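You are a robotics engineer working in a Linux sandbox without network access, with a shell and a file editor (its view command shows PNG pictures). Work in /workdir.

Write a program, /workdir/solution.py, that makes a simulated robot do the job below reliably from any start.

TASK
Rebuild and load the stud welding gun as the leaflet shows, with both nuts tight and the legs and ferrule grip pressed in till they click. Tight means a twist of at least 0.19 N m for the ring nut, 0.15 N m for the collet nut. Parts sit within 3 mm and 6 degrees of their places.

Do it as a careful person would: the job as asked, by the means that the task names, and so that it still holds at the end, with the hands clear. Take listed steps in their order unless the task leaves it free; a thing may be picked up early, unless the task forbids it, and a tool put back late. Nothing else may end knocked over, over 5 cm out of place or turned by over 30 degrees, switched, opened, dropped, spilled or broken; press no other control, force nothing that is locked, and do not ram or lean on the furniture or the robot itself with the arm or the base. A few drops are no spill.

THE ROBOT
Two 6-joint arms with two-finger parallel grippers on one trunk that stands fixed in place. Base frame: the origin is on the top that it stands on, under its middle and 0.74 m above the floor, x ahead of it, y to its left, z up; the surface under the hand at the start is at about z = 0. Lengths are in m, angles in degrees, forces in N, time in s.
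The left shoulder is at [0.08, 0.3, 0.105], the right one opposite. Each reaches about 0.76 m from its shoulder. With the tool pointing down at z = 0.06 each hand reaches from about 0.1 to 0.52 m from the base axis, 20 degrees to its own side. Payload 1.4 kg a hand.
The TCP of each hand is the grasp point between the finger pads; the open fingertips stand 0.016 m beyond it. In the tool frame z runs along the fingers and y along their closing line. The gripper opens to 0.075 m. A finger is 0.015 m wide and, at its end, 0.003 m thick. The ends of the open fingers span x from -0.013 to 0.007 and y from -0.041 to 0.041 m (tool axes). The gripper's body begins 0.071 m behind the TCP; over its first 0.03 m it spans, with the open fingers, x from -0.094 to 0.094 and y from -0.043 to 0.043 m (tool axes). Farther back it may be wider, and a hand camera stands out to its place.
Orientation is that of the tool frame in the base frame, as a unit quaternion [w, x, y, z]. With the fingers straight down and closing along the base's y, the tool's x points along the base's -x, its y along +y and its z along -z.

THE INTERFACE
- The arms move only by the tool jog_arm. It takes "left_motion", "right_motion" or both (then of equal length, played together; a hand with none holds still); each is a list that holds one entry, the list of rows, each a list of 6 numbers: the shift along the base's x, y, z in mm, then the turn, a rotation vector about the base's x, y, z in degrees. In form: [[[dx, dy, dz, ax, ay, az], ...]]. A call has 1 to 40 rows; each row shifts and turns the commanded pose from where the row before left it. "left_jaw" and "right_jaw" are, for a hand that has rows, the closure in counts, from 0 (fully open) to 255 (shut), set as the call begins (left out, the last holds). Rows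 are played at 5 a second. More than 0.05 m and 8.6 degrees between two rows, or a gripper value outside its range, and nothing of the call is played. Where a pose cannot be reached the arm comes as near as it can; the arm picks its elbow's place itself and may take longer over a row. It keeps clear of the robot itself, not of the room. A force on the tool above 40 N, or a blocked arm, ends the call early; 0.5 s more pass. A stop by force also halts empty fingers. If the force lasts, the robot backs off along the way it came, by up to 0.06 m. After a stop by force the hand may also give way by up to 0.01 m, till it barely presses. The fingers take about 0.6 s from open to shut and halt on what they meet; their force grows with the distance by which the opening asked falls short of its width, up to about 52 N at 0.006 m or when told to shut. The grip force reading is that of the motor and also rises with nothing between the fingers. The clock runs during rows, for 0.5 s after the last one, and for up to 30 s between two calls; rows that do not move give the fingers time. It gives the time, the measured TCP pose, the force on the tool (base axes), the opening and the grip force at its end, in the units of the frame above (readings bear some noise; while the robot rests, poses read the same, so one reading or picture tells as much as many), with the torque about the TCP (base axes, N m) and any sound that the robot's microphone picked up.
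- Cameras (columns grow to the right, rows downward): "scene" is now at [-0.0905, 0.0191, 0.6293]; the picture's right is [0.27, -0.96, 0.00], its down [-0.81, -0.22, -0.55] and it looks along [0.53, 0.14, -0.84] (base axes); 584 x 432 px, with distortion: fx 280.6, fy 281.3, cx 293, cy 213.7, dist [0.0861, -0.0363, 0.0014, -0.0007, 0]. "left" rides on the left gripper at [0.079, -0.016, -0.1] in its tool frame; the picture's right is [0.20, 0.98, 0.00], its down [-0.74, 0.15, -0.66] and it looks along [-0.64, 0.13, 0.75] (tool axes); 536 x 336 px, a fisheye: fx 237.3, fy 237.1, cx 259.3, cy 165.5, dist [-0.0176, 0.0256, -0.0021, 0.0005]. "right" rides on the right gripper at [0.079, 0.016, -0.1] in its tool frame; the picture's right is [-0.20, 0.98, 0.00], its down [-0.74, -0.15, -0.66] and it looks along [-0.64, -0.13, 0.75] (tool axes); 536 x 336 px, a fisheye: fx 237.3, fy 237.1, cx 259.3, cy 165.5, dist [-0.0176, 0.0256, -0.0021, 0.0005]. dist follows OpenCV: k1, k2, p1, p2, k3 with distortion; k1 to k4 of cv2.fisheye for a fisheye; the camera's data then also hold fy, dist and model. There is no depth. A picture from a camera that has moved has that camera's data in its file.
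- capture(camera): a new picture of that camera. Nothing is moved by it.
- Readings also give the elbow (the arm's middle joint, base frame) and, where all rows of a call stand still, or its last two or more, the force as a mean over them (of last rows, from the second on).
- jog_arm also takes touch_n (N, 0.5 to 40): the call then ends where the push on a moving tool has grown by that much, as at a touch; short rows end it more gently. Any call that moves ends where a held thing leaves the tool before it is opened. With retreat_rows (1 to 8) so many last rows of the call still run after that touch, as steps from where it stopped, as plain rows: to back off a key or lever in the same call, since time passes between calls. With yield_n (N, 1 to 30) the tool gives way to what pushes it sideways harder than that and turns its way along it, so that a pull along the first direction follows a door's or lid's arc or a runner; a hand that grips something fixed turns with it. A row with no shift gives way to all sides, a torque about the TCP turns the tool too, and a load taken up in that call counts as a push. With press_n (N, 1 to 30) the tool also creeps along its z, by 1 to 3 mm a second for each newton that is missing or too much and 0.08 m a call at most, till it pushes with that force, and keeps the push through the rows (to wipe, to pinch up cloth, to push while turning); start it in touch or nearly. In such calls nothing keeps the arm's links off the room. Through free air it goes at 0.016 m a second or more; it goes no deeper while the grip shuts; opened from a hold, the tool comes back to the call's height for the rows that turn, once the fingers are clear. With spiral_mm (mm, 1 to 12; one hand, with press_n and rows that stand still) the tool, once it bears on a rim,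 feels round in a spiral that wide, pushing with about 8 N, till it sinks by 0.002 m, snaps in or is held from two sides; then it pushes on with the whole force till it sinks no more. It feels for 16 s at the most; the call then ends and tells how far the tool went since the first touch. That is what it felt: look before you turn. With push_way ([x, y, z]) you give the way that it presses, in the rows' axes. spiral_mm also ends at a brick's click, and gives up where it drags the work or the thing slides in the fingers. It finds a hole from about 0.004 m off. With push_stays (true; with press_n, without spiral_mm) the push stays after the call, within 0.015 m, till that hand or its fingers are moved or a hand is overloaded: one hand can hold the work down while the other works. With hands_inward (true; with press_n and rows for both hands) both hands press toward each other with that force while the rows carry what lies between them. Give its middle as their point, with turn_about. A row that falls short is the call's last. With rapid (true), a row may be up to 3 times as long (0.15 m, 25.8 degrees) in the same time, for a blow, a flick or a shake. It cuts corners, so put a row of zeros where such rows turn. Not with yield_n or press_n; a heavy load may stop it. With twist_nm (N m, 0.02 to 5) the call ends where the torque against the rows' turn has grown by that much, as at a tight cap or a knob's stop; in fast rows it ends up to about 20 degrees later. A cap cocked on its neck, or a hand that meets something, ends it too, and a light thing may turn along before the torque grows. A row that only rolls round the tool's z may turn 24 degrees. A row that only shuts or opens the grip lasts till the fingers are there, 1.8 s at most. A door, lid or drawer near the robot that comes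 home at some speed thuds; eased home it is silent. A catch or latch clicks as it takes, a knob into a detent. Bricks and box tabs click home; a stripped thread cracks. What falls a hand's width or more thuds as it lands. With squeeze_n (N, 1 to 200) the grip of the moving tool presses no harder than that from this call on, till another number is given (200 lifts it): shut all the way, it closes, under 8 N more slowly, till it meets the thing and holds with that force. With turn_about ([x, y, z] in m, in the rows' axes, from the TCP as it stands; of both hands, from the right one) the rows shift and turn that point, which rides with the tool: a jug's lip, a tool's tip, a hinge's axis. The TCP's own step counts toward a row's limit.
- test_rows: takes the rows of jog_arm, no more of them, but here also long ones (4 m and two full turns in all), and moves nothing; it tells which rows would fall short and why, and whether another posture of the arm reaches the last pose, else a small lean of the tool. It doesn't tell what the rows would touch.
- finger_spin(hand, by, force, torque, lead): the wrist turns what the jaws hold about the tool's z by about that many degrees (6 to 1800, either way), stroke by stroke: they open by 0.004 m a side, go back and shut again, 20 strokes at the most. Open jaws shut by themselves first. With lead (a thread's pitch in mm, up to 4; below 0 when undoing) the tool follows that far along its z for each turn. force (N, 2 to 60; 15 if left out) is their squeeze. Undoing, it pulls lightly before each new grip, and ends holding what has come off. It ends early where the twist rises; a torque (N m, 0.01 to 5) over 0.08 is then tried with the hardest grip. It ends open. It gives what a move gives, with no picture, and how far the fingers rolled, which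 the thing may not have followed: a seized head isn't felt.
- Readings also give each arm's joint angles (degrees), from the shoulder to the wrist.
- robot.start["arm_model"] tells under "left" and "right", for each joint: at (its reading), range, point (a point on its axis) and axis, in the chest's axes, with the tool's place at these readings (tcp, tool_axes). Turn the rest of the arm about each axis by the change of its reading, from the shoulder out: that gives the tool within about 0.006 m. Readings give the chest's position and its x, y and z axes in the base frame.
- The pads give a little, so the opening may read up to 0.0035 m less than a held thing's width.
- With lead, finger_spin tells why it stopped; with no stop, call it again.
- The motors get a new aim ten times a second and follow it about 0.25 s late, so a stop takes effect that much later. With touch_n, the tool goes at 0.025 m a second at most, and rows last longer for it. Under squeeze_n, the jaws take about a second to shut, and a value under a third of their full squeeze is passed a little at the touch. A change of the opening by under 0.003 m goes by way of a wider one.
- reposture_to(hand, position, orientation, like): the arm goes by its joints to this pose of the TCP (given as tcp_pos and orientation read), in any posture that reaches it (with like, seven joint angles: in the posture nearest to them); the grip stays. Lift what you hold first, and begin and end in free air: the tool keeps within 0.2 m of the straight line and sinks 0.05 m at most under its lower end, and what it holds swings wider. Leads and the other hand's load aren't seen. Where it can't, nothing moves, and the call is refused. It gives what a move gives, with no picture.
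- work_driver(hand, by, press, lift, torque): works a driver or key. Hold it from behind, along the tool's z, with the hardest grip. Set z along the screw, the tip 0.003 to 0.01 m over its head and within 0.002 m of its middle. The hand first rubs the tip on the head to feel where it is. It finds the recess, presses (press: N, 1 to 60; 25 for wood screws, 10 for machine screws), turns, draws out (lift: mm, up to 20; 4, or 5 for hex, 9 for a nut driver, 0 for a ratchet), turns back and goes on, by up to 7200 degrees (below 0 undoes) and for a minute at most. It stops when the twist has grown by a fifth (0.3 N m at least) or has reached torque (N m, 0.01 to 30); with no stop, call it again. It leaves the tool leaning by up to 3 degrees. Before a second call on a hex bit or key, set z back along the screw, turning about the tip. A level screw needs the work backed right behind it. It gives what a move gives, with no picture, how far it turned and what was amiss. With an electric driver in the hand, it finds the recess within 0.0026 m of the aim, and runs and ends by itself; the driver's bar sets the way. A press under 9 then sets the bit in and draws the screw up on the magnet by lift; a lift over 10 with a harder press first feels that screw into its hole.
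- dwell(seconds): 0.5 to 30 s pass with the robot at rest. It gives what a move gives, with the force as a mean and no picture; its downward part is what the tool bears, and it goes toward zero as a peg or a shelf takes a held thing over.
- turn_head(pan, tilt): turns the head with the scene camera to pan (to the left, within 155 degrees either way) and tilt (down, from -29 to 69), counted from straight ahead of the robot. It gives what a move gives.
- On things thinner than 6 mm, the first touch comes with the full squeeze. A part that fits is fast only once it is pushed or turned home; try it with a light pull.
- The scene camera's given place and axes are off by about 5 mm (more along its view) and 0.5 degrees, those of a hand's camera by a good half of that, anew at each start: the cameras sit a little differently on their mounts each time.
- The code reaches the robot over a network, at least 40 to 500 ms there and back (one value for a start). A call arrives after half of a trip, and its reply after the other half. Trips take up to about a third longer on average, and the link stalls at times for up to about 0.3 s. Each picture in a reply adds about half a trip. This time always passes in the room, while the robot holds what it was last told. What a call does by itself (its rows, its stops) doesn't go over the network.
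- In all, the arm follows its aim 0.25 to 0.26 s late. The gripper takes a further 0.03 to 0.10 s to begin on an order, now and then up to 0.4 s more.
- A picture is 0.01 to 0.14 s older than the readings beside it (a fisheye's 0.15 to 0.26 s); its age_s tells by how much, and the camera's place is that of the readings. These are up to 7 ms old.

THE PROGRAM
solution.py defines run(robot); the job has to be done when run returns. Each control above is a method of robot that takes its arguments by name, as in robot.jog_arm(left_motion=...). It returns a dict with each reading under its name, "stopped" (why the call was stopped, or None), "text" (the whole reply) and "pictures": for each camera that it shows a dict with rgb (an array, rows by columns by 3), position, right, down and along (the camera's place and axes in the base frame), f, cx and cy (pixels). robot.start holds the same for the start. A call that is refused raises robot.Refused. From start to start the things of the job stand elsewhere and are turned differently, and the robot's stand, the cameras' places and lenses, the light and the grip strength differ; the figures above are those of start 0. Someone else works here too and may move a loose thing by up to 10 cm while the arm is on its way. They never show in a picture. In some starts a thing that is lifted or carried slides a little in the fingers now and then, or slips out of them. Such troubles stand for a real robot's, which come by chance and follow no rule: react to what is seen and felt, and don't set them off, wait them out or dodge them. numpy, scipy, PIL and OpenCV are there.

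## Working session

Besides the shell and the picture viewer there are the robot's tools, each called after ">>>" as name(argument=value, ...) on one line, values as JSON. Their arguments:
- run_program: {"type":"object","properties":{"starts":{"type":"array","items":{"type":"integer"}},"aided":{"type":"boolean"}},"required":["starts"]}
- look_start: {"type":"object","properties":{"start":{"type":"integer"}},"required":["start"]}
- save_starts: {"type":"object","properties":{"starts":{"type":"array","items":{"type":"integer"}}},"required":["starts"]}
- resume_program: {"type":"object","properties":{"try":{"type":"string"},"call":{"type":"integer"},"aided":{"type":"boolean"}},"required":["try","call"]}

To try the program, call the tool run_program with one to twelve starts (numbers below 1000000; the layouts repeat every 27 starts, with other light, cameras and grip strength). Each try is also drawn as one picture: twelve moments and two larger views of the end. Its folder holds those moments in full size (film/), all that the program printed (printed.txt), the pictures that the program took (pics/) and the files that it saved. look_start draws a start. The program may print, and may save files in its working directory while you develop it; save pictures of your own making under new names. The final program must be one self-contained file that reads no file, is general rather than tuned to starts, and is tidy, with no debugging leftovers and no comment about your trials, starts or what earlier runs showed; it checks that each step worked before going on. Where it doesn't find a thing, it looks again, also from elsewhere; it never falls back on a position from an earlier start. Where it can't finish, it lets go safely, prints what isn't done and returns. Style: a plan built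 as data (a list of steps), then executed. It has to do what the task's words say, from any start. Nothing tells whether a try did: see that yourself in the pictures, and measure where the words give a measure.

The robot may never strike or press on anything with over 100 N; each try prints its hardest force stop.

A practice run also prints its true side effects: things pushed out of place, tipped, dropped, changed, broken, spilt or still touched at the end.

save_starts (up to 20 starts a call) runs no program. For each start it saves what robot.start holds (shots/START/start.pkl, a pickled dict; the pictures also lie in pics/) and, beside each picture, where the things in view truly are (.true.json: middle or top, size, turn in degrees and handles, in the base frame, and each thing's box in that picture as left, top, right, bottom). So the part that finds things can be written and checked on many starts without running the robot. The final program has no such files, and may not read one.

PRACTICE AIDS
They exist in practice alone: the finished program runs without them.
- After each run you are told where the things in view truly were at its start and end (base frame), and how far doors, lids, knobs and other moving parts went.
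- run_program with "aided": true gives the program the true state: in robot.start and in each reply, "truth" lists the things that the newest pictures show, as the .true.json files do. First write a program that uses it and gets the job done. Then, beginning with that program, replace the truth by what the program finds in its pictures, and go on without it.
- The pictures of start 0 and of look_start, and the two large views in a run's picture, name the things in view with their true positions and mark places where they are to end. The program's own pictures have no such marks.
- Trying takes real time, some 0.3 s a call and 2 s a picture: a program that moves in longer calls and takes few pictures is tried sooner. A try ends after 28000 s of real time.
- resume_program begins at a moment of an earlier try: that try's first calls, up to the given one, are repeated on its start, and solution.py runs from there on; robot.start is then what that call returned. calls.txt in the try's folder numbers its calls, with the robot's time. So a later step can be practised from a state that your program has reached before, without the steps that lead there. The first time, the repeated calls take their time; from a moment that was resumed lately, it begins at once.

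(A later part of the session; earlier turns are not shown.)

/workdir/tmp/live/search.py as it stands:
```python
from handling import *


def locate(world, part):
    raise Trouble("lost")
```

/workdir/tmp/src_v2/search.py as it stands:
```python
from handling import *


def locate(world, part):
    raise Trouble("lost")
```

```bash
cd /workdir && sed -n 368,398p src/geo.py; cat src/sight.py src/world.py
```

```text
        along = normals[:, ::-1] * [1, -1]
        line = pixels[:, None] + normals[:, None] * steps[:, None]
        tones = sum(self.sample(line + along[:, None] * s) for s in (-1.0, 0.0, 1.0)) / 3
        slope = np.linalg.norm(tones[:, 2:] - tones[:, :-2], axis=2)
        a, b, c = slope[:, :-2], slope[:, 1:-1], slope[:, 2:]
        offsets = steps[2:-2] + 0.25 * ((c - a) / np.maximum(2 * b - a - c, 1e-6)).clip(-1, 1)
        return offsets, np.where((b > a) & (b >= c), b, 0)


EDGE_BIAS = 0.3


class Outline:
    """The edge points of one shape that a picture shows, given its pose T in the camera.

    With the shape's tint, its silhouette also counts as a border of that tint."""

    def __init__(self, picture, shape, T, bodies=(), tint=None):
        self.picture, self.tint = picture, tint
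        eye = inv(T)[:3, 3]
        points, tangents, curve = edge_points(shape, eye, 2 * norm(eye) / picture.f[0])
        X, along = apply(T, points), tangents @ T[:3, :3].T
        facing = (np.abs((unit(X) * along).sum(1)) < 0.95) & ~hidden(X, [(shape, T)])
        keep = facing & (X[:, 2] > 10) & picture.shows(picture.project(X))
        keep[keep] = ~hidden(X[keep], bodies)
        self.share = keep.sum() / max(facing.sum(), 1)
        self.points, self.tangents, self.curve = points[keep], tangents[keep], curve[keep]
        self.outward = np.zeros(len(self))
        if tint is not None:
            aside = unit(np.cross(along, X))[keep] * max(1.0, norm(eye) / picture.f[0])
            ahead, behind = (hidden(3 * (X[keep] + sign * aside), [(shape, T)]) for sign in (1, -1))
from arm import *

# ---------------------------------------------------------------- measuring in pictures

FIXED = [1e-3] * 6
WORK_AREA = np.array([(x, y, 0.0) for x in range(-60, 661, 15) for y in range(-690, 691, 15)
                      if 110 < np.hypot(x - 60, abs(y) - 300) < 590 and np.hypot(x, y) > 70])


def upright(mm, degrees=0.0):
    """The doubt about something that is known to stand on the table."""
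    return [mm, mm, 0.15, 0.1, 0.1, max(degrees, 1e-3)]


class Body(Frame):
    """A rigid thing with a known shape; it counts only once it has been found."""

    tint = None

    def __init__(self, belief, name, shape, T=None):
        super().__init__(belief, np.eye(4) if T is None else T, FIXED)
        self.name, self.shape, self.found = name, shape, T is not None
        corners = np.concatenate([solid.corners for solid in shape])
        self.low, self.high = corners.min(0), corners.max(0)
        self.middle, self.radius = (self.low + self.high) / 2, norm(self.high - self.low) / 2

    def put(self, T, sigma, parent=None):
        super().put(T, sigma, parent)
        self.found = True

    def distance(self, points):
        local = apply(inv(self.pose), points)
        gaps = np.linalg.norm(np.maximum(np.maximum(self.low - local, local - self.high), 0), axis=1)
        near = np.flatnonzero(gaps < 90)
        gaps[near] = np.min([solid.distance(local[near]) for solid in self.shape], axis=0)
        return gaps


class View:
    """One picture, and the measuring of bodies by their edges in it."""

    def __init__(self, world, name, picture):
        self.world, self.name, self.picture = world, name, picture
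        self.camera = world.cameras[name]
        self.hands = {side: hand_shape(side, arm.width) for side, arm in world.arms.items()}
        self.hand_poses = {side: arm.pose for side, arm in world.arms.items() if side != name}
        self.balls = np.concatenate([balls for side, arm in world.arms.items() for balls in
                                     arm_balls(arm.wrist, arm.joints, body_balls(side)[-4:])[:1 if side == name else None]])
        pixels, shown = self.shows(WORK_AREA)
        world.table_colours[name] = picture.calibrate(pixels[shown], world.table_colours.get(name))

    def shows(self, points):
        """The pixels of points of the base frame, and which of the points are in plain view."""
        local = apply(inv(self.camera.pose), points)
        pixels = self.picture.project(local)
        shown = (local[:, 2] > 10) & self.picture.shows(pixels)
        shown[shown] = ~hidden(local[shown], self.in_front())
        return pixels, shown

    def uncovered(self):
        """For each pixel how free it is (from 0 to 1) of all known things but the wall."""
        width, height = map(int, self.picture.size)
        pixels = np.mgrid[1:height:3, 1:width:3][::-1].transpose(1, 2, 0).astype(float)
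        covered = hidden(3000 * self.picture.ray(pixels).reshape(-1, 3), self.in_front(but=self.world.wall))
        return cv2.resize(np.float32(~covered.reshape(pixels.shape[:2]) & self.picture.shows(pixels)), (width, height))

    def in_front(self, point=None, radius=0.0, but=None):
        """All shapes but one that may hide a ball at the point (or anything), with their poses in the camera."""
        back = inv(self.camera.pose)
        others = [other for other in self.world.bodies if other.found and other is not but]
        if point is not None:
            middle = apply(back, point)
            ray, reach = unit(middle), norm(middle) + radius

            def crosses(other):
                centre = apply(back @ other.pose, other.middle)
                return norm(centre - ray * np.clip(centre @ ray, 0, reach)) < other.radius + radius

            others = filter(crosses, others)
        return ([(other.shape, back @ other.pose) for other in others]
                + [(shape, back @ self.hand_poses.get(side, self.world.arms[side].pose))
                   for side, shape in self.hands.items()]
                + [([Balls(self.balls)], back)])

    def fit(self, shape, predicted, doubt, covers, tint=None):
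        """The pose near the predicted one that lays the shape on the picture's edges."""
        outline = Outline(self.picture, shape, predicted, covers, tint)
        if len(outline) < 12:
            return None
        T, flow = predicted, outline.flow(predicted)
        if np.einsum("nij,jk,nik->", flow, doubt, flow) / len(outline) > 1:
            T = predicted @ twist(outline.search(predicted, doubt))
        for i, blur in enumerate((1.5, 1.2, 1.0, 0.8, 0.8)):
            if i % 2 == 0 and T is not predicted:
                outline = Outline(self.picture, shape, T, covers, tint)
                if len(outline) < 12:
                    return None
            weights, values, trust = outline.equations(T, blur)
            values = values + weights @ untwist(inv(predicted) @ T)
            error = doubt @ weights.T @ np.linalg.solve(weights @ doubt @ weights.T + np.eye(6), values)
            T = predicted @ twist(error)
        return Fit(T, weights, values, trust, outline.contrast(T), outline)

    def find(self, body, extra=0):
        T = self.world.belief.relative(self.camera, body)[0]
        doubt = self.world.belief.doubt(self.camera, body) + extra
        return self.fit(body.shape, T, doubt, self.in_front(apply(body.pose, body.middle), body.radius, body), body.tint)

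    def measure(self, body, least=0.4):
        """Sharpens the belief with the body's edges; tells whether it was seen about where expected."""
        fit = self.find(body) if body.found else None
        if fit is None:
            return False
        wrist = self.camera.parent
        if fit.merit < 0.9 and self.name in SIDES and wrist is not body.parent:
            wider = self.find(body, spread(wrist.PLAY, inv(body.pose) @ wrist.pose))
            if wider is not None and wider.merit > max(fit.merit + 0.12, least + 0.15):
                wrist.loosen(wrist.PLAY)
                fit = wider
        if fit.merit >= least:
            self.world.belief.fuse(self.camera, body, fit.weights, fit.values)
        return fit.merit >= least

    def measure_fingers(self):
        belief, wrist = self.world.belief, self.camera.parent
        fit = self.fit(self.hands[self.name], inv(self.camera.local), belief.doubt(self.camera, wrist), [])
        if fit is not None and fit.trust > 0.3:
            belief.fuse(self.camera, wrist, fit.weights, fit.values)


@dataclass
class Fit:
    """A measured pose in a camera, its equations, and how well edges and tint agree with it."""
    pose: np.ndarray
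    weights: np.ndarray
    values: np.ndarray
    trust: float
    contrast: float
    outline: Outline

    @property
    def merit(self):
        return self.trust + 0.5 * max(self.contrast, 0)


def arm_balls(wrist, q, tool_balls=None):
    """For each link, and for the tool, its balls in the base frame at joint angles (..., 6)."""
    poses = link_poses(wrist.side, q + wrist.offsets[:6])
    groups = []
    for i, balls in enumerate([*LINK_BALLS, *([] if tool_balls is None else [tool_balls])]):
        balls, T = np.asarray(balls, float), poses[..., i, :, :]
        centres = balls[:, :3] @ np.swapaxes(T[..., :3, :3], -1, -2) + T[..., None, :3, 3] + wrist.offsets[6:]
        groups.append(np.concatenate([centres, np.broadcast_to(balls[:, 3:], centres.shape[:-1] + (1,))], -1))
    return groups
from space import *

# ---------------------------------------------------------------- the bench and what stands on it


@dataclass
class Kind:
    """A kind of part. On the table its edges and tint usually add up to clarity.

    It is held across width, with the fingertips at one of tips over its foot."""
    shape: list
    tint: Tint
    clarity: float
    height: float
    width: float
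    tips: tuple
    squeeze: float = 45
    period: float = 0


KINDS = {
    "plunge spring": Kind(SPRING, BLUE, 1.4, 22, 17.3, (12, 15.5), 25),
    "gun piston": Kind(PISTON, SILVER, 1.0, 58, 17.6, (36,), period=90),
    "ring nut": Kind(RING_NUT, BLACK, 1.35, 16, 47, (3,)),
    "dust bellows": Kind(BELLOWS, ORANGE, 1.5, 21, 29.5, (5,), 25),
    "stud collet": Kind(COLLET, ORANGE, 1.6, 38, 11.4, (21,), 35),
    "collet nut": Kind(COLLET_NUT, SILVER, 1.3, 16, 26, (3,)),
    "long weld stud": Kind(STUD, SILVER, 1.0, 50, 7.2, (26,)),
    "first gun leg": Kind(LEG, SILVER, 1.0, 118, 9.6, (36, 62, 84)),
    "second gun leg": Kind(LEG, SILVER, 1.0, 118, 9.6, (36, 62, 84)),
    "foot plate": Kind(FOOT_PLATE, BLUE, 1.5, 11, 39.3, (1.8,), period=180),
    "ferrule grip": Kind(GRIP, YELLOW, 1.4, 20, 30, (13,)),
    "ceramic ferrule": Kind(FERRULE, CREAM, 1.05, 16, 16.6, (7.5,), 20),
}
IN_RACK = {"long weld stud": (0, 0, 4), "first gun leg": (0, -50, 4), "second gun leg": (0, -100, 4)}


class Part(Body):
    def __init__(self, belief, name):
        self.kind = KINDS[name]
        super().__init__(belief, name, self.kind.shape)
        self.seat, self.missed = None, []

    @property
    def loose(self):
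        return self.found and self.parent is None

    @property
    def tint(self):
        """Grey parts show their tint only against the table."""
        return self.kind.tint if self.parent is None or norm(self.kind.tint.hue) > 0.3 else None

    def seat_at(self, T, gun):
        self.seat = T
        self.put(T, FIXED, gun)

    def unsettle(self, mm, degrees):
        """Allows for its lying elsewhere on the table."""
        self.loosen(upright(mm, degrees * bool(self.kind.period)), pose(self.middle, self.pose[:3, :3].T))

    def lose(self):
        """Keeps only where the part was last known to be."""
        self.put(self.pose, FIXED)
        self.found, self.seat = False, None

    def sway(self):
        """Allows for the play that a fitted part has."""
        self.put(self.seat, [0.7, 0.7, 0.3, 0.8, 0.8, 1], self.parent)


class World:
    def __init__(self, robot):
        self.belief = Belief()
        self.rig = Rig(robot, self.belief)
        self.arms = self.rig.arms
        pictures = {name: Picture(data) for name, data in robot.start["pictures"].items()}
        self.head = Frame(self.belief, pictures["scene"].given, FIXED)
        self.cameras = {"scene": Frame(self.belief, np.eye(4), [4, 4, 6, 0.45, 0.45, 0.45], self.head)}
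        for side, arm in self.arms.items():
            mount = inv(read_pose(robot.start, side)) @ pictures[side].given
            self.cameras[side] = Frame(self.belief, mount, [2, 2, 3.5, 0.3, 0.3, 0.3], arm.wrist)
        self.gun, self.rack, self.leaflet, self.wall = (
            Body(self.belief, *entry) for entry in
            (("gun body", GUN), ("rack", RACK), ("leaflet", LEAFLET), ("wall", BACK_WALL)))
        self.parts = {name: Part(self.belief, name) for name in KINDS}
        own = [Body(self.belief, "mast", MAST, np.eye(4))]
        own += [Body(self.belief, "arm foot", ARM_FOOT, pose(SHOULDER[side] * [1, 1, 0])) for side in SIDES]
        self.fixtures = [self.gun, self.rack, self.leaflet, self.wall, *own]
        self.bodies = [*self.fixtures, *self.parts.values()]
        self.setbacks, self.table_colours, self.chance = 0, {}, np.ones(len(WORK_AREA))
        self.first_views = {name: View(self, name, picture) for name, picture in pictures.items()}
        for side in SIDES:
            self.first_views[side].measure_fingers()

    def other(self, arm):
        return self.arms[SIDES[arm.side == "left"]]

    def look(self, camera):
        """Takes a picture and finds the camera's true place from the fixtures that it shows."""
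        picture = self.rig.picture(camera)
        if camera == "scene" and norm(rotvec(inv(self.head.pose) @ picture.given)) > 1:
            self.head.put(picture.given, [1, 1, 1, 0.3, 0.3, 0.3])
        view = View(self, camera, picture)
        if camera in SIDES:
            view.measure_fingers()
        for fixture in sorted((self.gun, self.rack), key=lambda body: norm(body.position - view.camera.position)):
            view.measure(fixture)
        return view
```

```bash
cd /workdir && cat src/space.py src/grasps.py src/travel.py
```

```text
from sight import *

# ---------------------------------------------------------------- keeping clear


def ball_gaps(a, b):
    """The smallest gap between the balls a (n, i, 4) and b (n or 1, j, 4)."""
    squares = ((a[..., :3] ** 2).sum(-1)[:, :, None] + (b[..., :3] ** 2).sum(-1)[:, None]
               - 2 * a[..., :3] @ np.swapaxes(b[..., :3], 1, 2))
    return (np.sqrt(squares.clip(0)) - a[:, :, None, 3] - b[:, None, :, 3]).min((1, 2))


def load_balls(body, T):
    """Balls that enclose a body held at T in the tool."""
    size = body.high - body.low
    axis = int(size.argmax())
    radius = np.sort(size)[1] / 2
    steps = np.linspace(radius * 0.6, size[axis] - radius * 0.6, int(size[axis] / radius)) - size[axis] / 2
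    centres = body.middle + steps[:, None] * np.eye(3)[axis]
    return np.column_stack([apply(T, centres), np.full(len(steps), radius * 1.1)])


def outline_balls(arm, q):
    """For joint angles (n, 6) the balls that roughly enclose the arm down to its fingertips."""
    hand = np.vstack([body_balls(arm.side)[-4:], (-66, 0, -80, 48), (-20, 0, -75, 50), (-10, 0, -35, 48), (0, 0, 0, 40)])
    return np.concatenate(arm_balls(arm.wrist, np.nan_to_num(q), hand), 1)


class Space:
    """The room that one arm has, with its fingers open so wide and a load in them."""

    KEEP_OUT = box((-48, 48), (-106, 106), (0, 55))
    UNSEEN = 45

    def __init__(self, world, arm, width, load=None, ignore=(), alone=False):
        self.arm, self.alone = arm, alone
        fine = np.vstack([finger_balls(width), *([] if load is None else [load_balls(*load)])])
        self.tool, self.fine = np.vstack([body_balls(arm.side), fine]), len(fine)
        self.bodies = [body for body in world.bodies
                       if body.found and body not in ignore and not isinstance(body.parent, Wrist)]
        other = world.other(arm)
        self.other = outline_balls(other, other.joints[None])[:, :len(LINK_BALLS[0]) if alone else None]

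    def gaps(self, q):
        """For joint angles (n, 6) the margins (n, 8) of the fingers and load, of the rest of the arm to things,
        table, arm feet, itself and the other arm, of the joints, and the hand's lowest height."""
        groups = arm_balls(self.arm.wrist, np.nan_to_num(q), self.tool)
        balls, hand = np.concatenate(groups[1:], 1), np.concatenate(groups[3:], 1)
        flat, bulk = balls.reshape(-1, 4), hand[:, :-self.fine]
        near = (np.min([body.distance(flat[:, :3]) for body in self.bodies], 0) - flat[:, 3]).reshape(len(q), -1)
        heights = hand[..., 2] - hand[..., 3]
        feet = np.min([self.KEEP_OUT.distance(bulk[..., :3].reshape(-1, 3) - SHOULDER[side] * [1, 1, 0])
                       for side in SIDES], 0).reshape(len(q), -1) - bulk[..., 3]
        itself = np.minimum(ball_gaps(hand, groups[0]) - 14, ball_gaps(hand, groups[1]) + 8)
        return np.stack([near[:, -self.fine:].min(1), near[:, :-self.fine].min(1), heights[:, :-self.fine].min(1),
                         feet.min(1) + 10, itself, ball_gaps(balls, self.other) - (25 if self.alone else 30),
                         joint_room(self.arm.side, q) * 8, heights.min(1)], 1)

    def margins(self, q):
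        """The gaps on the way, where things may stand unseen on the table."""
        return self.gaps(q) - self.UNSEEN * np.eye(8)[-1]

    def room(self, q):
        return self.margins(q).min(1)

    def meets_other(self, q):
        return self.gaps(q[None])[0, 5] < 0

    def path(self, goal, wanted):
        """Joint angles that lead from where the arm is to the goal, or None."""
        ends = np.array([self.arm.joints, goal])
        scale = np.array([1.0, 1, 1, 0.6, 0.45, 0.25])
        spare = self.margins(ends) - 2

        def free(a, b):
            q = np.array(between(a, b, 1.6 / scale))
            away = np.linalg.norm((q[:, None] - ends) * scale, axis=2)
            needed = np.minimum(wanted, (spare + 0.7 * away[..., None]).min(1))
            return all((self.margins(q[i]) >= needed[i]).all() for i in (slice(len(q) // 2 % 5, None, 5), slice(None)))

        def grow(tree, target):
            nodes, parents = tree
            i = int(np.linalg.norm((np.array(nodes) - target) * scale, axis=1).argmin())
            for q in between(nodes[i], target, 14 / scale):
                if not free(nodes[i], q):
                    return None
                nodes.append(q)
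                parents.append(i)
                i = len(nodes) - 1
            return i

        def branch(tree, i):
            return [tree[0][i]] + (branch(tree, tree[1][i]) if i else [])

        if free(*ends):
            return list(ends)
        rng = np.random.default_rng(1)
        trees = ([ends[0]], [0]), ([ends[1]], [0])
        for turn in range(600):
            a, b = trees[turn % 2], trees[1 - turn % 2]
            share = rng.uniform()
            target = share * ends[0] + (1 - share) * ends[1] + rng.normal(size=6) * (10 + turn / 15) * [1, 1, 1, 1, .5, .5]
            size = len(a[0])
            grow(a, target.clip(*LIMITS[self.arm.side]))
            met = grow(b, a[0][-1]) if len(a[0]) > size else None
            if met is not None:
                way = branch(a, len(a[0]) - 1)[::-1] + branch(b, met)[1:]
                return self.shortened(way[::-1] if turn % 2 else way, free)
        return None

    @staticmethod
    def shortened(way, free):
        short = [0]
        while short[-1] < len(way) - 1:
            short.append(next(j for j in range(len(way) - 1, short[-1], -1)
                              if j == short[-1] + 1 or free(way[short[-1]], way[j])))
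        return [way[i] for i in short]


def paced(side, corners):
    """Rows of joint angles along a path's legs, slower where each leg begins and ends."""
    rows = []
    for a, b in zip(corners, corners[1:]):
        poses = forward(side, np.linspace(a, b, 9))
        length = np.linalg.norm(np.diff(poses[:, :3, 3], axis=0), axis=1).sum()
        turn = sum(norm(rotvec(inv(A) @ B)) for A, B in zip(poses, poses[1:]))
        t = np.array(between(0.0, 1.0, 1 / max(length / 26, turn / 5.5, np.abs(b - a).max() / 6, 2)))
        rows += list(a + (b - a) * (t - 0.11 * np.sin(2 * np.pi * t))[:, None])
    return rows
from world import *

# ---------------------------------------------------------------- choosing how to hold a part


def holding(tip, yaw, pitch):
    """The tool's pose in the frame of a part whose foot lies tip below the fingertips."""
    R = pointing(yaw, pitch)
    on_axis = R @ (1 + 2.5 * np.clip(pitch / 22, -1, 1), 0, 15.6 - max(pitch - 30, 0) * 0.12)
    lowest = min((R @ (x, 0, 15.6))[2] for x in (-4.5, 7.5))
    return pose((-on_axis[0], -on_axis[1], tip - lowest), R)


def grasps_of(kind):
    """The poses of the tool in a part's frame that may hold it, and what each costs."""
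    yaws = {0: [0], 90: np.arange(0, 90, 15), 180: np.arange(-30, 31, 10)}[kind.period]
    found = [(holding(tip, yaw, pitch), 4 * i + (yaw / 25) ** 2 * (kind.period == 180))
             for i, tip in enumerate(kind.tips) for yaw in yaws for pitch in range(-15, 61, 5)]
    return tuple(np.array(column) for column in zip(*found))


def spins(kind, T):
    """The poses that are the same as T for a part of this kind."""
    return np.array([T @ pose(R=rot_z(a)) for a in np.arange(0, 360, kind.period or 10)])


def posture_costs(space, tools, rise=0, draw=0, spare=2.5):
    """What it costs to have the hand on the way to each tool pose, from rise above and draw behind it."""
    side, shares = space.arm.side, np.linspace(0, 1, 5 if rise else 1)
    ways = tools.reshape(-1, 1, 4, 4).repeat(len(shares), 1)
    across, along = ways[:, 0, :3, 1], ways[:, 0, :3, 2]
    ways[..., :3, 3] += shares[:, None] * (rise * UP - draw * along)[:, None]
    q = space.arm.wrist.joints_for(ways)
    ahead = np.cross(across, UP)
    pitch = np.arctan2((along * ahead).sum(1), -along[:, 2]) / RAD
    outward = unit((ways[:, 0, :3, 3] - SHOULDER[side]) * [1, 1, 0])
    yaw = np.arccos((unit(ahead) * outward).sum(1).clip(-1, 1)) / RAD
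    stretch = np.nan_to_num(-q[..., 2].min(1) - 35).clip(0)
    off_axis = np.linalg.norm((ways @ inv(TOOL))[..., :2, 3] - SHOULDER[side][:2], axis=2).min(1)
    room = np.minimum(joint_room(side, q).min(1), (off_axis - 45) / 5)
    costs = (((pitch - 10) / 20) ** 2 + (yaw / 45) ** 2 + (across[:, 2] / 0.15) ** 2 + (stretch / 8) ** 2
             + ((9 - room).clip(0) / 2.2) ** 2)
    costs[(room < max(spare, 0.7)) | (stretch > 34 - 2 * spare) | (costs > 65 - 8 * spare)] = np.inf
    reached = np.flatnonzero(np.isfinite(costs))
    for start in range(0, len(reached), 60):
        i = reached[start:start + 60]
        gaps = space.gaps(q[i].reshape(-1, 6)).reshape(len(i), len(shares), -1)
        fine, rest = (gaps[..., 0] - 3 * shares).min(1), gaps[..., 1:-1].min((1, 2))
        clear = (fine > 0.6 * spare - 1) & (rest > 3 * spare - 2.5) & (gaps[..., -1].min(1) > 0.4 * spare - 1)
        costs[i] += np.where(clear, 40 / (fine + 2).clip(1) + 140 / (rest + 5).clip(1), np.inf)
    return costs.reshape(tools.shape[:-2])


@dataclass
class Place:
    """A pose of a part in a frame (None is the table); the hand comes from rise above and draw behind."""
    frame: Body
    local: np.ndarray
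    rise: float = 8
    draw: float = 42

    @property
    def pose(self):
        return self.local if self.frame is None else self.frame.pose @ self.local

    def way_out(self, tool):
        return self.rise * UP - self.draw * tool[:3, 2]


def present_place(part):
    """Where a part is; from the rack or the gun it has to be drawn straight up."""
    if part.parent is None:
        return Place(None, part.pose)
    return Place(None, part.pose, max(part.kind.height - part.kind.tips[0] + 25, 45), 0)


def hold_costs(world, part, arm, place, grasps, opening, spare=2.5):
    """For each grasp the cost of holding the part at the place, and the best of its equal poses there."""
    space = Space(world, arm, part.kind.width + opening, ignore=[part], alone=True)
    poses = spins(part.kind, place.pose)
    costs = posture_costs(space, poses[:, None] @ grasps, place.rise, place.draw, spare)
    return costs.min(0), poses[costs.argmin(0)]


def free_spots(world, part):
    """A few places on the table, clear of all other things, where the part can be put down."""
    grid = np.array([(x, y, 0.0) for x in range(140, 441, 30) for y in range(-300, 301, 30)])
    gaps = np.min([body.distance(grid + 5 * UP) for body in world.bodies if body.found and body is not part], 0)
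    worth = np.minimum(gaps - part.radius, 80) - np.linalg.norm(grid - (240, 0, 0), axis=1) / 8
    worth[gaps < part.radius + 25] = -np.inf
    spots = []
    while len(spots) < 4 and np.isfinite(worth.max()):
        spots.append(grid[worth.argmax()])
        worth[np.linalg.norm(grid - spots[-1], axis=1) < 110] = -np.inf
    yaws = range(0, 180, 45) if part.kind.period == 180 else [0]
    return [Place(None, pose(spot, rot_z(yaw))) for spot in spots for yaw in yaws]


@dataclass
class Move:
    """One carry of a part: the arm, how wide it opens, the tool's pose at both ends, and the place reached."""
    cost: float
    arm: Arm
    width: float
    tool: np.ndarray
    end: np.ndarray
    place: Place


def next_move(world, part, seat):
    """The first move of the best route to the seat: straight there, or by way of a free spot."""
    grasps, base = grasps_of(part.kind)

    def options(place, opening, spare):
        return {arm: hold_costs(world, part, arm, place, grasps, opening, spare) for arm in world.arms.values()}

    def carry(here, there, place):
        moves = []
        for arm, (costs, poses) in here.items():
            total = costs + there[arm][0] + base
            i = int(total.argmin())
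            moves.append(Move(total[i], arm, part.kind.width + opening, poses[i] @ grasps[i],
                              there[arm][1][i] @ grasps[i], place))
        return min(moves, key=lambda move: move.cost)

    for spare, opening in ((2.5, 12), (1, 8), (0, 6)):
        start, end = options(present_place(part), opening, spare), options(seat, 7, max(spare, 1.5))
        best = carry(start, end, seat)
        for stop in free_spots(world, part) if best.cost > 36 and part.name not in IN_RACK else ():
            midway = options(stop, 12, 2.5)
            move = carry(start, midway, stop)
            move.cost += carry(midway, end, seat).cost + 14
            best = min(best, move, key=lambda move: move.cost)
        if np.isfinite(best.cost):
            return best
    raise Trouble(f"no arm can bring the {part.name} to its place")
from grasps import *

# ---------------------------------------------------------------- getting there and looking

SIGHT_LINE = rot_y(-27) @ UP
TUCKED = (-35.0, -5, -12, 0, 0)


def travel(world, arm, goal, width=None, shove=True):
    """Takes the arm, with its load, clear of everything to a true pose of the tool; the other may have to make way."""
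    q, other = arm.joints_along([goal])[0], world.other(arm)
    if np.abs(arm.bias).max() > 1.3:
        arm.restart()
    space = Space(world, arm, max(arm.width, width or 0), None if arm.load is None else (arm.load, arm.load.local))
    unsure = np.sqrt(np.trace(world.belief.doubt(None, arm.wrist)[:3, :3]))
    way = not space.meets_other(q) and (space.path(q, 22 + unsure) or space.path(q, 10 + unsure / 2))
    if way:
        arm.must_follow(paced(arm.side, way), **({} if width is None else dict(width=width, squeeze_n=200)))
    elif shove and other.load is None:
        park(world, other, shove=False)
        travel(world, arm, goal, width, False)
    else:
        raise Trouble(f"no free way for the {arm.side} arm")


def park(world, arm, turn=15, shove=True):
    """Draws the arm back to its own side, high over the table."""
    outward = 1 if arm.side == "left" else -1
    q = np.array([(outward * (turn + more), *TUCKED) for more in (0, 20, 40, -15)])
    room = Space(world, arm, arm.FULL_WIDTH).room(q)
    if room.max() < 0:
        raise Trouble(f"there is no room for the {arm.side} arm")
    travel(world, arm, arm.wrist.true(q[room.clip(None, 45).argmax()]), shove=shove)


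def viewpoints(world, arm, target, pitches, distances):
    """Poses of the tool whose camera has the target just clear of the fingertips, and their costs."""
    mount = world.cameras[arm.side].local[:3, 3]
    turns = [pointing(yaw, pitch) for yaw in range(0, 360, 12) for pitch in pitches]
    tools = np.array([pose(target - R @ (far * SIGHT_LINE + mount), R) for R in turns for far in distances])
    space = Space(world, arm, arm.FULL_WIDTH, alone=True)
    costs = posture_costs(space, tools)
    tools, costs = tools[np.isfinite(costs)], costs[np.isfinite(costs)]
    if not len(costs):
        raise Trouble(f"the {arm.side} hand cannot look there")
    q = arm.wrist.joints_for(tools)
    eyes = tools[:, :3, :3] @ mount + tools[:, :3, 3]
    screens = [(body.shape, shifted(body.pose, -target)) for body in world.fixtures if body.found]
    costs += 30 * hidden(eyes - target, screens) + np.abs(q - arm.joints).max(1) / 40
    return tools, costs + (30 - space.room(q)).clip(0) / 2


def travel_to_best(world, arm, tools, costs, shove):
    """Takes the open hand to the cheapest of the poses that there is a way to."""
    for _ in range(3):
        best = tools[costs.argmin()]
        with suppress(Trouble):
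            if norm(best[:3, 3] - arm.pose[:3, 3]) > 15:
                travel(world, arm, best, arm.FULL_WIDTH, shove)
            return
        costs = costs + 1e3 * (np.linalg.norm(tools[:, :3, 3] - best[:3, 3], axis=1) < 110)
    raise Trouble(f"no free way for the {arm.side} arm")


def stand_by(world, arm, busy):
    """Puts the arm where its camera sees the gun from the side, clear of the other hand's poses busy.

    Where there is no such place, it stays."""
    with suppress(Trouble):
        tools, costs = viewpoints(world, arm, apply(world.gun.pose, 165 * UP), (10, 25, 40, 55), (270, 330, 400, 470))
        other = world.other(arm)
        stops = other.wrist.joints_for(np.array(busy))
        way = np.concatenate([np.linspace(a, b, 4) for a, b in zip([other.joints, *stops], stops)])[1:]
        balls = outline_balls(arm, arm.wrist.joints_for(tools))
        gaps = ball_gaps(balls, outline_balls(other, way).reshape(1, -1, 4))
        costs += 3 * (45 - np.minimum(gaps, ball_gaps(balls, outline_balls(other, other.joints[None])))).clip(0)
        sight = unit((world.gun.position - tools[:, :3, 3]) * [1, 1, 0])
        costs += (80 + 25 * min(world.setbacks, 3) - gaps).clip(0) / 2 + 8 * (sight @ np.cross(busy[-1][:3, 1], UP)) ** 2
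        costs += np.linalg.norm(tools[:, :2, 3] - world.gun.position[:2], axis=1) / 40
        travel_to_best(world, arm, tools, costs, False)
```

```bash
cd /workdir && cat src/fixtures.py src/search.py
```

```text
from travel import *

# ---------------------------------------------------------------- finding the gun, the rack, the leaflet and the wall


def lattice(xs, ys, zs):
    return np.array([(x, y, z) for x in xs for y in ys for z in zs], float)


def on_board(xs, shares):
    """Points in the plane of the leaflet's face, so far from its foot to its top."""
    return np.array([(x, -95 + 150 * share, 4 + 260 * share) for x in xs for share in shares])


# Points of each fixture that show a tint (weight above 0) or must not show it.
GUN_SIGNS = [(lattice((65, 85, 105, 125), (-7, 7), [64]), RED, 1.5),
             (lattice((-18, 18), (-48, -25, 25, 48), [BLOCK_TOP]), SILVER, 1),
             (lattice([-45], (-62, 0, 62), [8]), SILVER, 0.5),
             (lattice([-80], (-60, -20, 20, 60), [0]), BENCH, 0.5)]
RACK_SIGNS = [(lattice((-9, 9), range(-110, 61, 34), [18]), WOOD, 1.5),
              (lattice((-42, 42), range(-110, 61, 56), [0]), BENCH, 1),
              (lattice([0], (-160, 110), [0]), BENCH, 0.3),
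              (lattice((-8, 8), (-131, 81), [3]), SILVER, 0.5)]
LEAFLET_SIGNS = [(on_board(range(-190, 191, 38), (0.07, 0.4, 0.93)), PAPER, 0.6),
                 (on_board(range(-180, 181, 40), (0.15, 0.35, 0.55, 0.75, 0.9)), PRINT, 1),
                 (lattice(range(-190, 191, 38), [-120], [0]), BENCH, 0.7),
                 (on_board((-235, 235), (0.05, 0.15, 0.3)), PAPER, -0.3),
                 (on_board((-245, 245), (0.1, 0.3, 0.5, 0.7, 0.9)), PRINT, -0.3),
                 (on_board(range(-180, 181, 40), [1.13]), PRINT, -0.3)]
WALL_SIGNS = [(lattice([0], range(-900, 901, 60), (15, 80)), BLUE, 1),
              (lattice([-20], range(-900, 901, 60), [0]), BENCH, 0.5),
              (lattice([0], range(-900, 901, 60), [125]), BLUE, -0.5)]


def planar(place):
    return pose((place[0], place[1], 0), rot_z(place[2]))


class Ballot:
    """Lets the colours in a view vote on where a fixture stands."""

    def __init__(self, view, signs):
        self.picture, self.back = view.picture, inv(view.camera.pose)
        free = view.uncovered()
        self.votes = [(points, (self.picture.evidence(tint, 1.2) - 0.4) * free * weight) for points, tint, weight in signs]

    def count(self, places):
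        """The votes for places (n, 3), each an x, a y and a yaw."""
        cos, sin, total = np.cos(places[:, 2:] * RAD), np.sin(places[:, 2:] * RAD), 0
        for points, votes in self.votes:
            x, y, z = points.T
            local = apply(self.back, np.stack([places[:, :1] + cos * x - sin * y, places[:, 1:2] + sin * x + cos * y,
                                               z + 0 * cos], -1))
            pixels = self.picture.project(local)
            total += (self.picture.sample(pixels, votes) * self.picture.shows(pixels) * (local[..., 2] > 0)).mean(1)
        return total

    def favourites(self, places, step, count):
        """The best distinct places near these, which lie about step apart."""
        votes = np.concatenate([self.count(places[i:i + 8000]) for i in range(0, len(places), 8000)])
        places, chosen = places[np.argsort(-votes)[:5000]], []
        while len(places) and len(chosen) < count:
            chosen.append(places[0])
            places = places[np.abs((places - places[0]) / step).max(1) > 2.2]
        chosen = np.array(chosen)
        for share in 0.6, 0.3, 0.15:
            near = chosen[:, None] + lattice(*[(-1, 0, 1)] * 3) * share * step
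            chosen = near[np.arange(len(near)), self.count(near.reshape(-1, 3)).reshape(len(near), -1).argmax(1)]
        return chosen[np.argsort(-self.count(chosen))]


def find_fixture(view, body, signs, places, step, count=8):
    """Puts a fixture at the place that its colours suggest and its edges bear out best."""
    ballot, options = Ballot(view, signs), [(0, (0, 0, 0))]
    for place in ballot.favourites(places, step, count):
        body.put(planar(place), upright(step[0] / 2, step[2] / 2))
        fit = view.find(body)
        if fit is not None:
            T = view.camera.pose @ fit.pose
            place = (*T[:2, 3], bearing(T[:, 0]))
            options.append((fit.trust * len(fit.outline) / (len(fit.outline) + 60) + 0.3 * ballot.count(np.array([place]))[0], place))
    worth, place = max(options)
    body.put(planar(place), upright(8, 2))
    body.found = worth > 0.65 and view.measure(body)
    return body.found


def stock_rack(world, view):
    """Finds the end of the rack at which the legs stand, and puts the stud and the legs in their holes."""
    rack, options = world.rack, []
    for T in (rack.pose @ pose((0, -50, 0), rot_z(180)), rack.pose):
        rack.put(T, upright(2, 0.5))
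        for name, hole in IN_RACK.items():
            world.parts[name].put(pose(hole), [0.5, 0.5, 0.3, 1, 1, 1e-3], rack)
        options.append((sum(fit.trust for fit in (view.find(world.parts[name]) for name in IN_RACK) if fit), T))
    rack.put(max(options, key=lambda option: option[0])[1], upright(5, 1))
    if abs(options[0][0] - options[1][0]) < 0.5 or not view.measure(rack):
        for body in (rack, *(world.parts[name] for name in IN_RACK)):
            body.found = False


def find_fixtures(world, view):
    """Looks in a view of the scene camera for the fixtures that are still missing; tells whether all are known."""
    def anywhere(yaws):
        return np.array([(x, y, yaw) for x, y, _ in WORK_AREA for yaw in yaws])

    if not world.gun.found:
        find_fixture(view, world.gun, GUN_SIGNS, anywhere(range(0, 360, 10)), (15, 15, 10))
    if not world.rack.found and find_fixture(view, world.rack, RACK_SIGNS, anywhere(range(0, 180, 6)), (15, 15, 6)):
        stock_rack(world, view)
    if not world.wall.found:
        places = np.array([(far * np.cos(a * RAD), far * np.sin(a * RAD), a)
                           for far in range(300, 1200, 15) for a in range(-120, 120, 2)])
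        world.wall.put(planar(Ballot(view, WALL_SIGNS).favourites(places, (15, 15, 2), 4)[0]), FIXED)
    if not world.leaflet.found:
        facing = bearing(world.wall.pose[:, 0]) - 90
        places = lattice(range(-100, 901, 20), range(-800, 801, 20), facing + np.arange(-36, 37, 6))
        find_fixture(view, world.leaflet, LEAFLET_SIGNS, places[world.wall.distance(places * [1, 1, 0]) > 80], (20, 20, 6), 40)
    return all(fixture.found for fixture in world.fixtures)
from fixtures import *

# ---------------------------------------------------------------- finding the loose parts

LIKELY, DOUBTFUL = 0.72, 0.55


def on_table(view, pixels, height=0.0):
    """The points at this height over the table that the pixels show, and how many mm a pixel spans there."""
    camera = view.camera.pose
    rays = view.picture.ray(pixels) @ camera[:3, :3].T
    far = (camera[2, 3] - height) / np.maximum(-rays[..., 2:], 1e-3)
    return camera[:3, 3] + far * rays, far[..., 0] / view.picture.f[0]


def patches(view, tint, free):
    """The patches of a tint (their pixels) that have bare table around them and belong to no known thing."""
    picture = view.picture
    mask = np.uint8((picture.evidence(tint) > 0.5) & (free > 0.5))
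    _, labels, stats, centres = cv2.connectedComponentsWithStats(cv2.dilate(mask, np.ones((3, 3))))
    points, scales = on_table(view, centres)
    near = (np.hypot(points[:, 0] - 60, np.abs(points[:, 1]) - 300) < 680) & (view.world.wall.distance(points) > 15)
    inner, found = cv2.erode(free, np.ones((5, 5))), []
    for label in np.flatnonzero(near & picture.shows(centres) & (scales < 4.3) & (stats[:, 4] > 15))[:80]:
        own = np.uint8(labels == label)
        ring = (cv2.dilate(own, np.ones((9, 9))) - cv2.dilate(own, np.ones((5, 5)))) * free
        bare = (ring * picture.evidence(BENCH)).sum() / (ring.sum() + 1)
        if label and bare > 0.5 and (own * mask * inner).sum() > max(3, 0.35 * (own * mask).sum()):
            found.append(np.argwhere(own * mask)[:, ::-1])
    return found


def covered_share(view, part, fit, patch):
    """How much of the patch the fitted part accounts for."""
    shifts = np.array([(0, 0), (1.5, 0), (-1.5, 0), (0, 1.5), (0, -1.5)])
    rays = view.picture.ray(patch[::1 + len(patch) // 200, None] + shifts).reshape(-1, 3)
    return hidden(3000 * rays, [(part.shape, fit.pose)]).reshape(-1, 5).any(1).mean()


def likeness(part, fit):
    """How well a fit on the table compares with the usual look of the part, which counts 1."""
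    return (fit.trust + fit.contrast) / part.kind.clarity


def sightings(view, part, patch):
    """The fits of the part to this patch, and what each is worth."""
    camera, kind = view.camera.pose, part.kind
    for height in np.array([0.5] if kind.tint is not SILVER or kind.height < kind.width else [0.15, 0.5, 0.9]) * kind.height:
        middle, scale = on_table(view, patch.mean(0), height)
        if not 0.25 * part.radius < (np.ptp(patch, axis=0) + 1).max() * scale < 3 * part.radius + 6 * scale:
            continue
        covers = view.in_front(middle, part.radius + 20, part)
        doubt = spread(upright(3 + 1.5 * scale + part.radius / 12, 15 * bool(kind.period)))
        for yaw in np.arange(0, kind.period or 1, 45):
            fit = view.fit(part.shape, inv(camera) @ pose(middle * [1, 1, 0], rot_z(yaw)), doubt, covers, kind.tint)
            if fit is not None:
                worth = likeness(part, fit) * covered_share(view, part, fit, patch) * min(1, 0.3 + fit.outline.share)
                missed = sum(norm(place - (camera @ fit.pose)[:3, 3]) < 15 for place in part.missed)
                yield worth - 0.15 * missed * (scale > 1.3), part, fit, patch


def spot(view, parts, free):
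    """Looks in a view for these parts; each patch goes to the part that explains it best.

    Returns the places of the sightings that are too weak to go by."""
    found = [sighting for tint in {part.kind.tint for part in parts} for patch in patches(view, tint, free)
             for part in parts if part.kind.tint is tint for sighting in sightings(view, part, patch)]
    taken, hints = [], {}
    for worth, part, fit, patch in sorted(found, key=lambda sighting: -sighting[0]):
        if worth < 0.45 or part.found or any(covered_share(view, *other, patch) > 0.3 for other in taken):
            continue
        if worth < LIKELY:
            hints.setdefault(part, apply(view.camera.pose @ fit.pose, part.middle))
            continue
        taken.append((part, fit))
        part.put(view.camera.pose @ fit.pose, FIXED)
        part.unsettle(20, 10)
        view.world.belief.fuse(view.camera, part, *fit.outline.equations(fit.pose, 0.8)[:2])
    return list(hints.values())


def recheck(view, part):
    """Measures a loose part again, or gives it up where the view shows plainly that it is not there."""
    fit = view.find(part)
    if fit is None or fit.outline.share < 0.6 or norm(fit.pose[:3, 3]) / view.picture.f[0] > 2.2:
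        return
    if likeness(part, fit) > DOUBTFUL:
        view.world.belief.fuse(view.camera, part, fit.weights, fit.values)
    elif fit.outline.share > 0.85:
        part.missed.append(part.position)
        part.lose()


def take_stock(view):
    """Brings the loose parts up to date with a view, and learns where the missing ones can hardly be."""
    world = view.world
    for part in world.parts.values():
        if part.loose:
            recheck(view, part)
    missing = [part for part in world.parts.values() if not part.found]
    if missing:
        free = view.uncovered()
        hints = spot(view, missing, free)
        pixels, shown = view.shows(WORK_AREA + 8 * UP)
        shown &= view.picture.sample(pixels[:, None], cv2.erode(free, np.ones((9, 9))))[:, 0] > 0.5
        world.chance *= 1 - shown * np.interp(on_table(view, pixels)[1], (1.5, 3, 4.3), (0.9, 0.75, 0))
        for hint in hints:
            world.chance += 20 * world.chance.mean() * around(hint, 30)


def around(point, reach):
    """Weights for the work area that fall off with the distance from a point."""
    return np.exp(-((WORK_AREA - point)[:, :2] ** 2).sum(1) / reach ** 2)


def look_at(world, target, arms, eyes):
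    """Has one of the arms look at a point, from a place away from the earlier eyes."""
    options = []
    for arm in arms:
        with suppress(Trouble):
            tools, costs = viewpoints(world, arm, target, (-5, 10, 25, 40), (210, 260, 330, 420))
            for eye in eyes:
                costs += 25 * np.exp(-2 * ((unit(tools[:, :3, 3] - target) - unit(eye - target)) ** 2).sum(1))
            options.append((arm, tools, costs + np.linalg.norm(tools[:, :3, 3] - target, axis=1) / 40))
    if not options:
        raise Trouble("no hand can look there")
    arm, tools, costs = min(options, key=lambda option: option[2].min())
    travel_to_best(world, arm, tools, costs, True)
    eyes.append(arm.pose[:3, 3])
    return world.look(arm.side)


def calibrate(world, arm):
    """Learns where the hand truly is from two views of the gun."""
    eyes = []
    for _ in range(2):
        take_stock(look_at(world, apply(world.gun.pose, 60 * UP), [arm], eyes))


def expect(world, centre, reach):
    """Takes the missing parts to be most likely within reach of the centre."""
    gaps = np.min([body.distance(WORK_AREA + 8 * UP) for body in world.fixtures], 0)
    world.chance = (gaps > 6) * (0.02 + around(centre, reach))


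def search(world, parts, looks):
    """Looks with the hands, and now and then with the head, where the missing parts are likeliest to be."""
    spots, eyes = WORK_AREA[::5], []
    nearness = np.array([around(point, 60) for point in spots])
    for look in range(looks):
        if all(part.found for part in parts):
            return
        with suppress(Trouble):
            if look % 5 == 0:
                take_stock(world.look("scene"))
            else:
                best = (nearness @ world.chance).argmax()
                world.chance *= 1 - 0.5 * nearness[best]
                take_stock(look_at(world, spots[best] + 8 * UP, world.arms.values(), eyes))


def locate(world, part):
    expect(world, part.position, 170)
    search(world, [part], 10)
    if not part.found:
        raise Trouble(f"the {part.name} is nowhere to be seen")


class Survey:
    """Finds the fixtures, the hands' true places and the loose parts."""

    def __str__(self):
        return "looking the bench over"

    def do(self, world):
        for arm in world.arms.values():
            if world.setbacks:
                park(world, arm, 50 * (world.setbacks % 2))
            else:
                arm.must_follow(paced(arm.side, [arm.joints, np.array([arm.joints[0], *TUCKED])]))
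        for pan in 15, 40, -15, -40:
            world.rig.call("turn_head", pan=pan, tilt=58 - 3 * world.setbacks)
            view = world.look("scene")
            if find_fixtures(world, view):
                break
        else:
            raise Trouble("the gun, the rack or the leaflet is not in sight")
        expect(world, world.gun.position, 400)
        take_stock(view)
        world.rig.call("turn_head", pan=0, tilt=60)
        for arm in world.arms.values():
            calibrate(world, arm)
            park(world, arm)
        search(world, world.parts.values(), 10)
```

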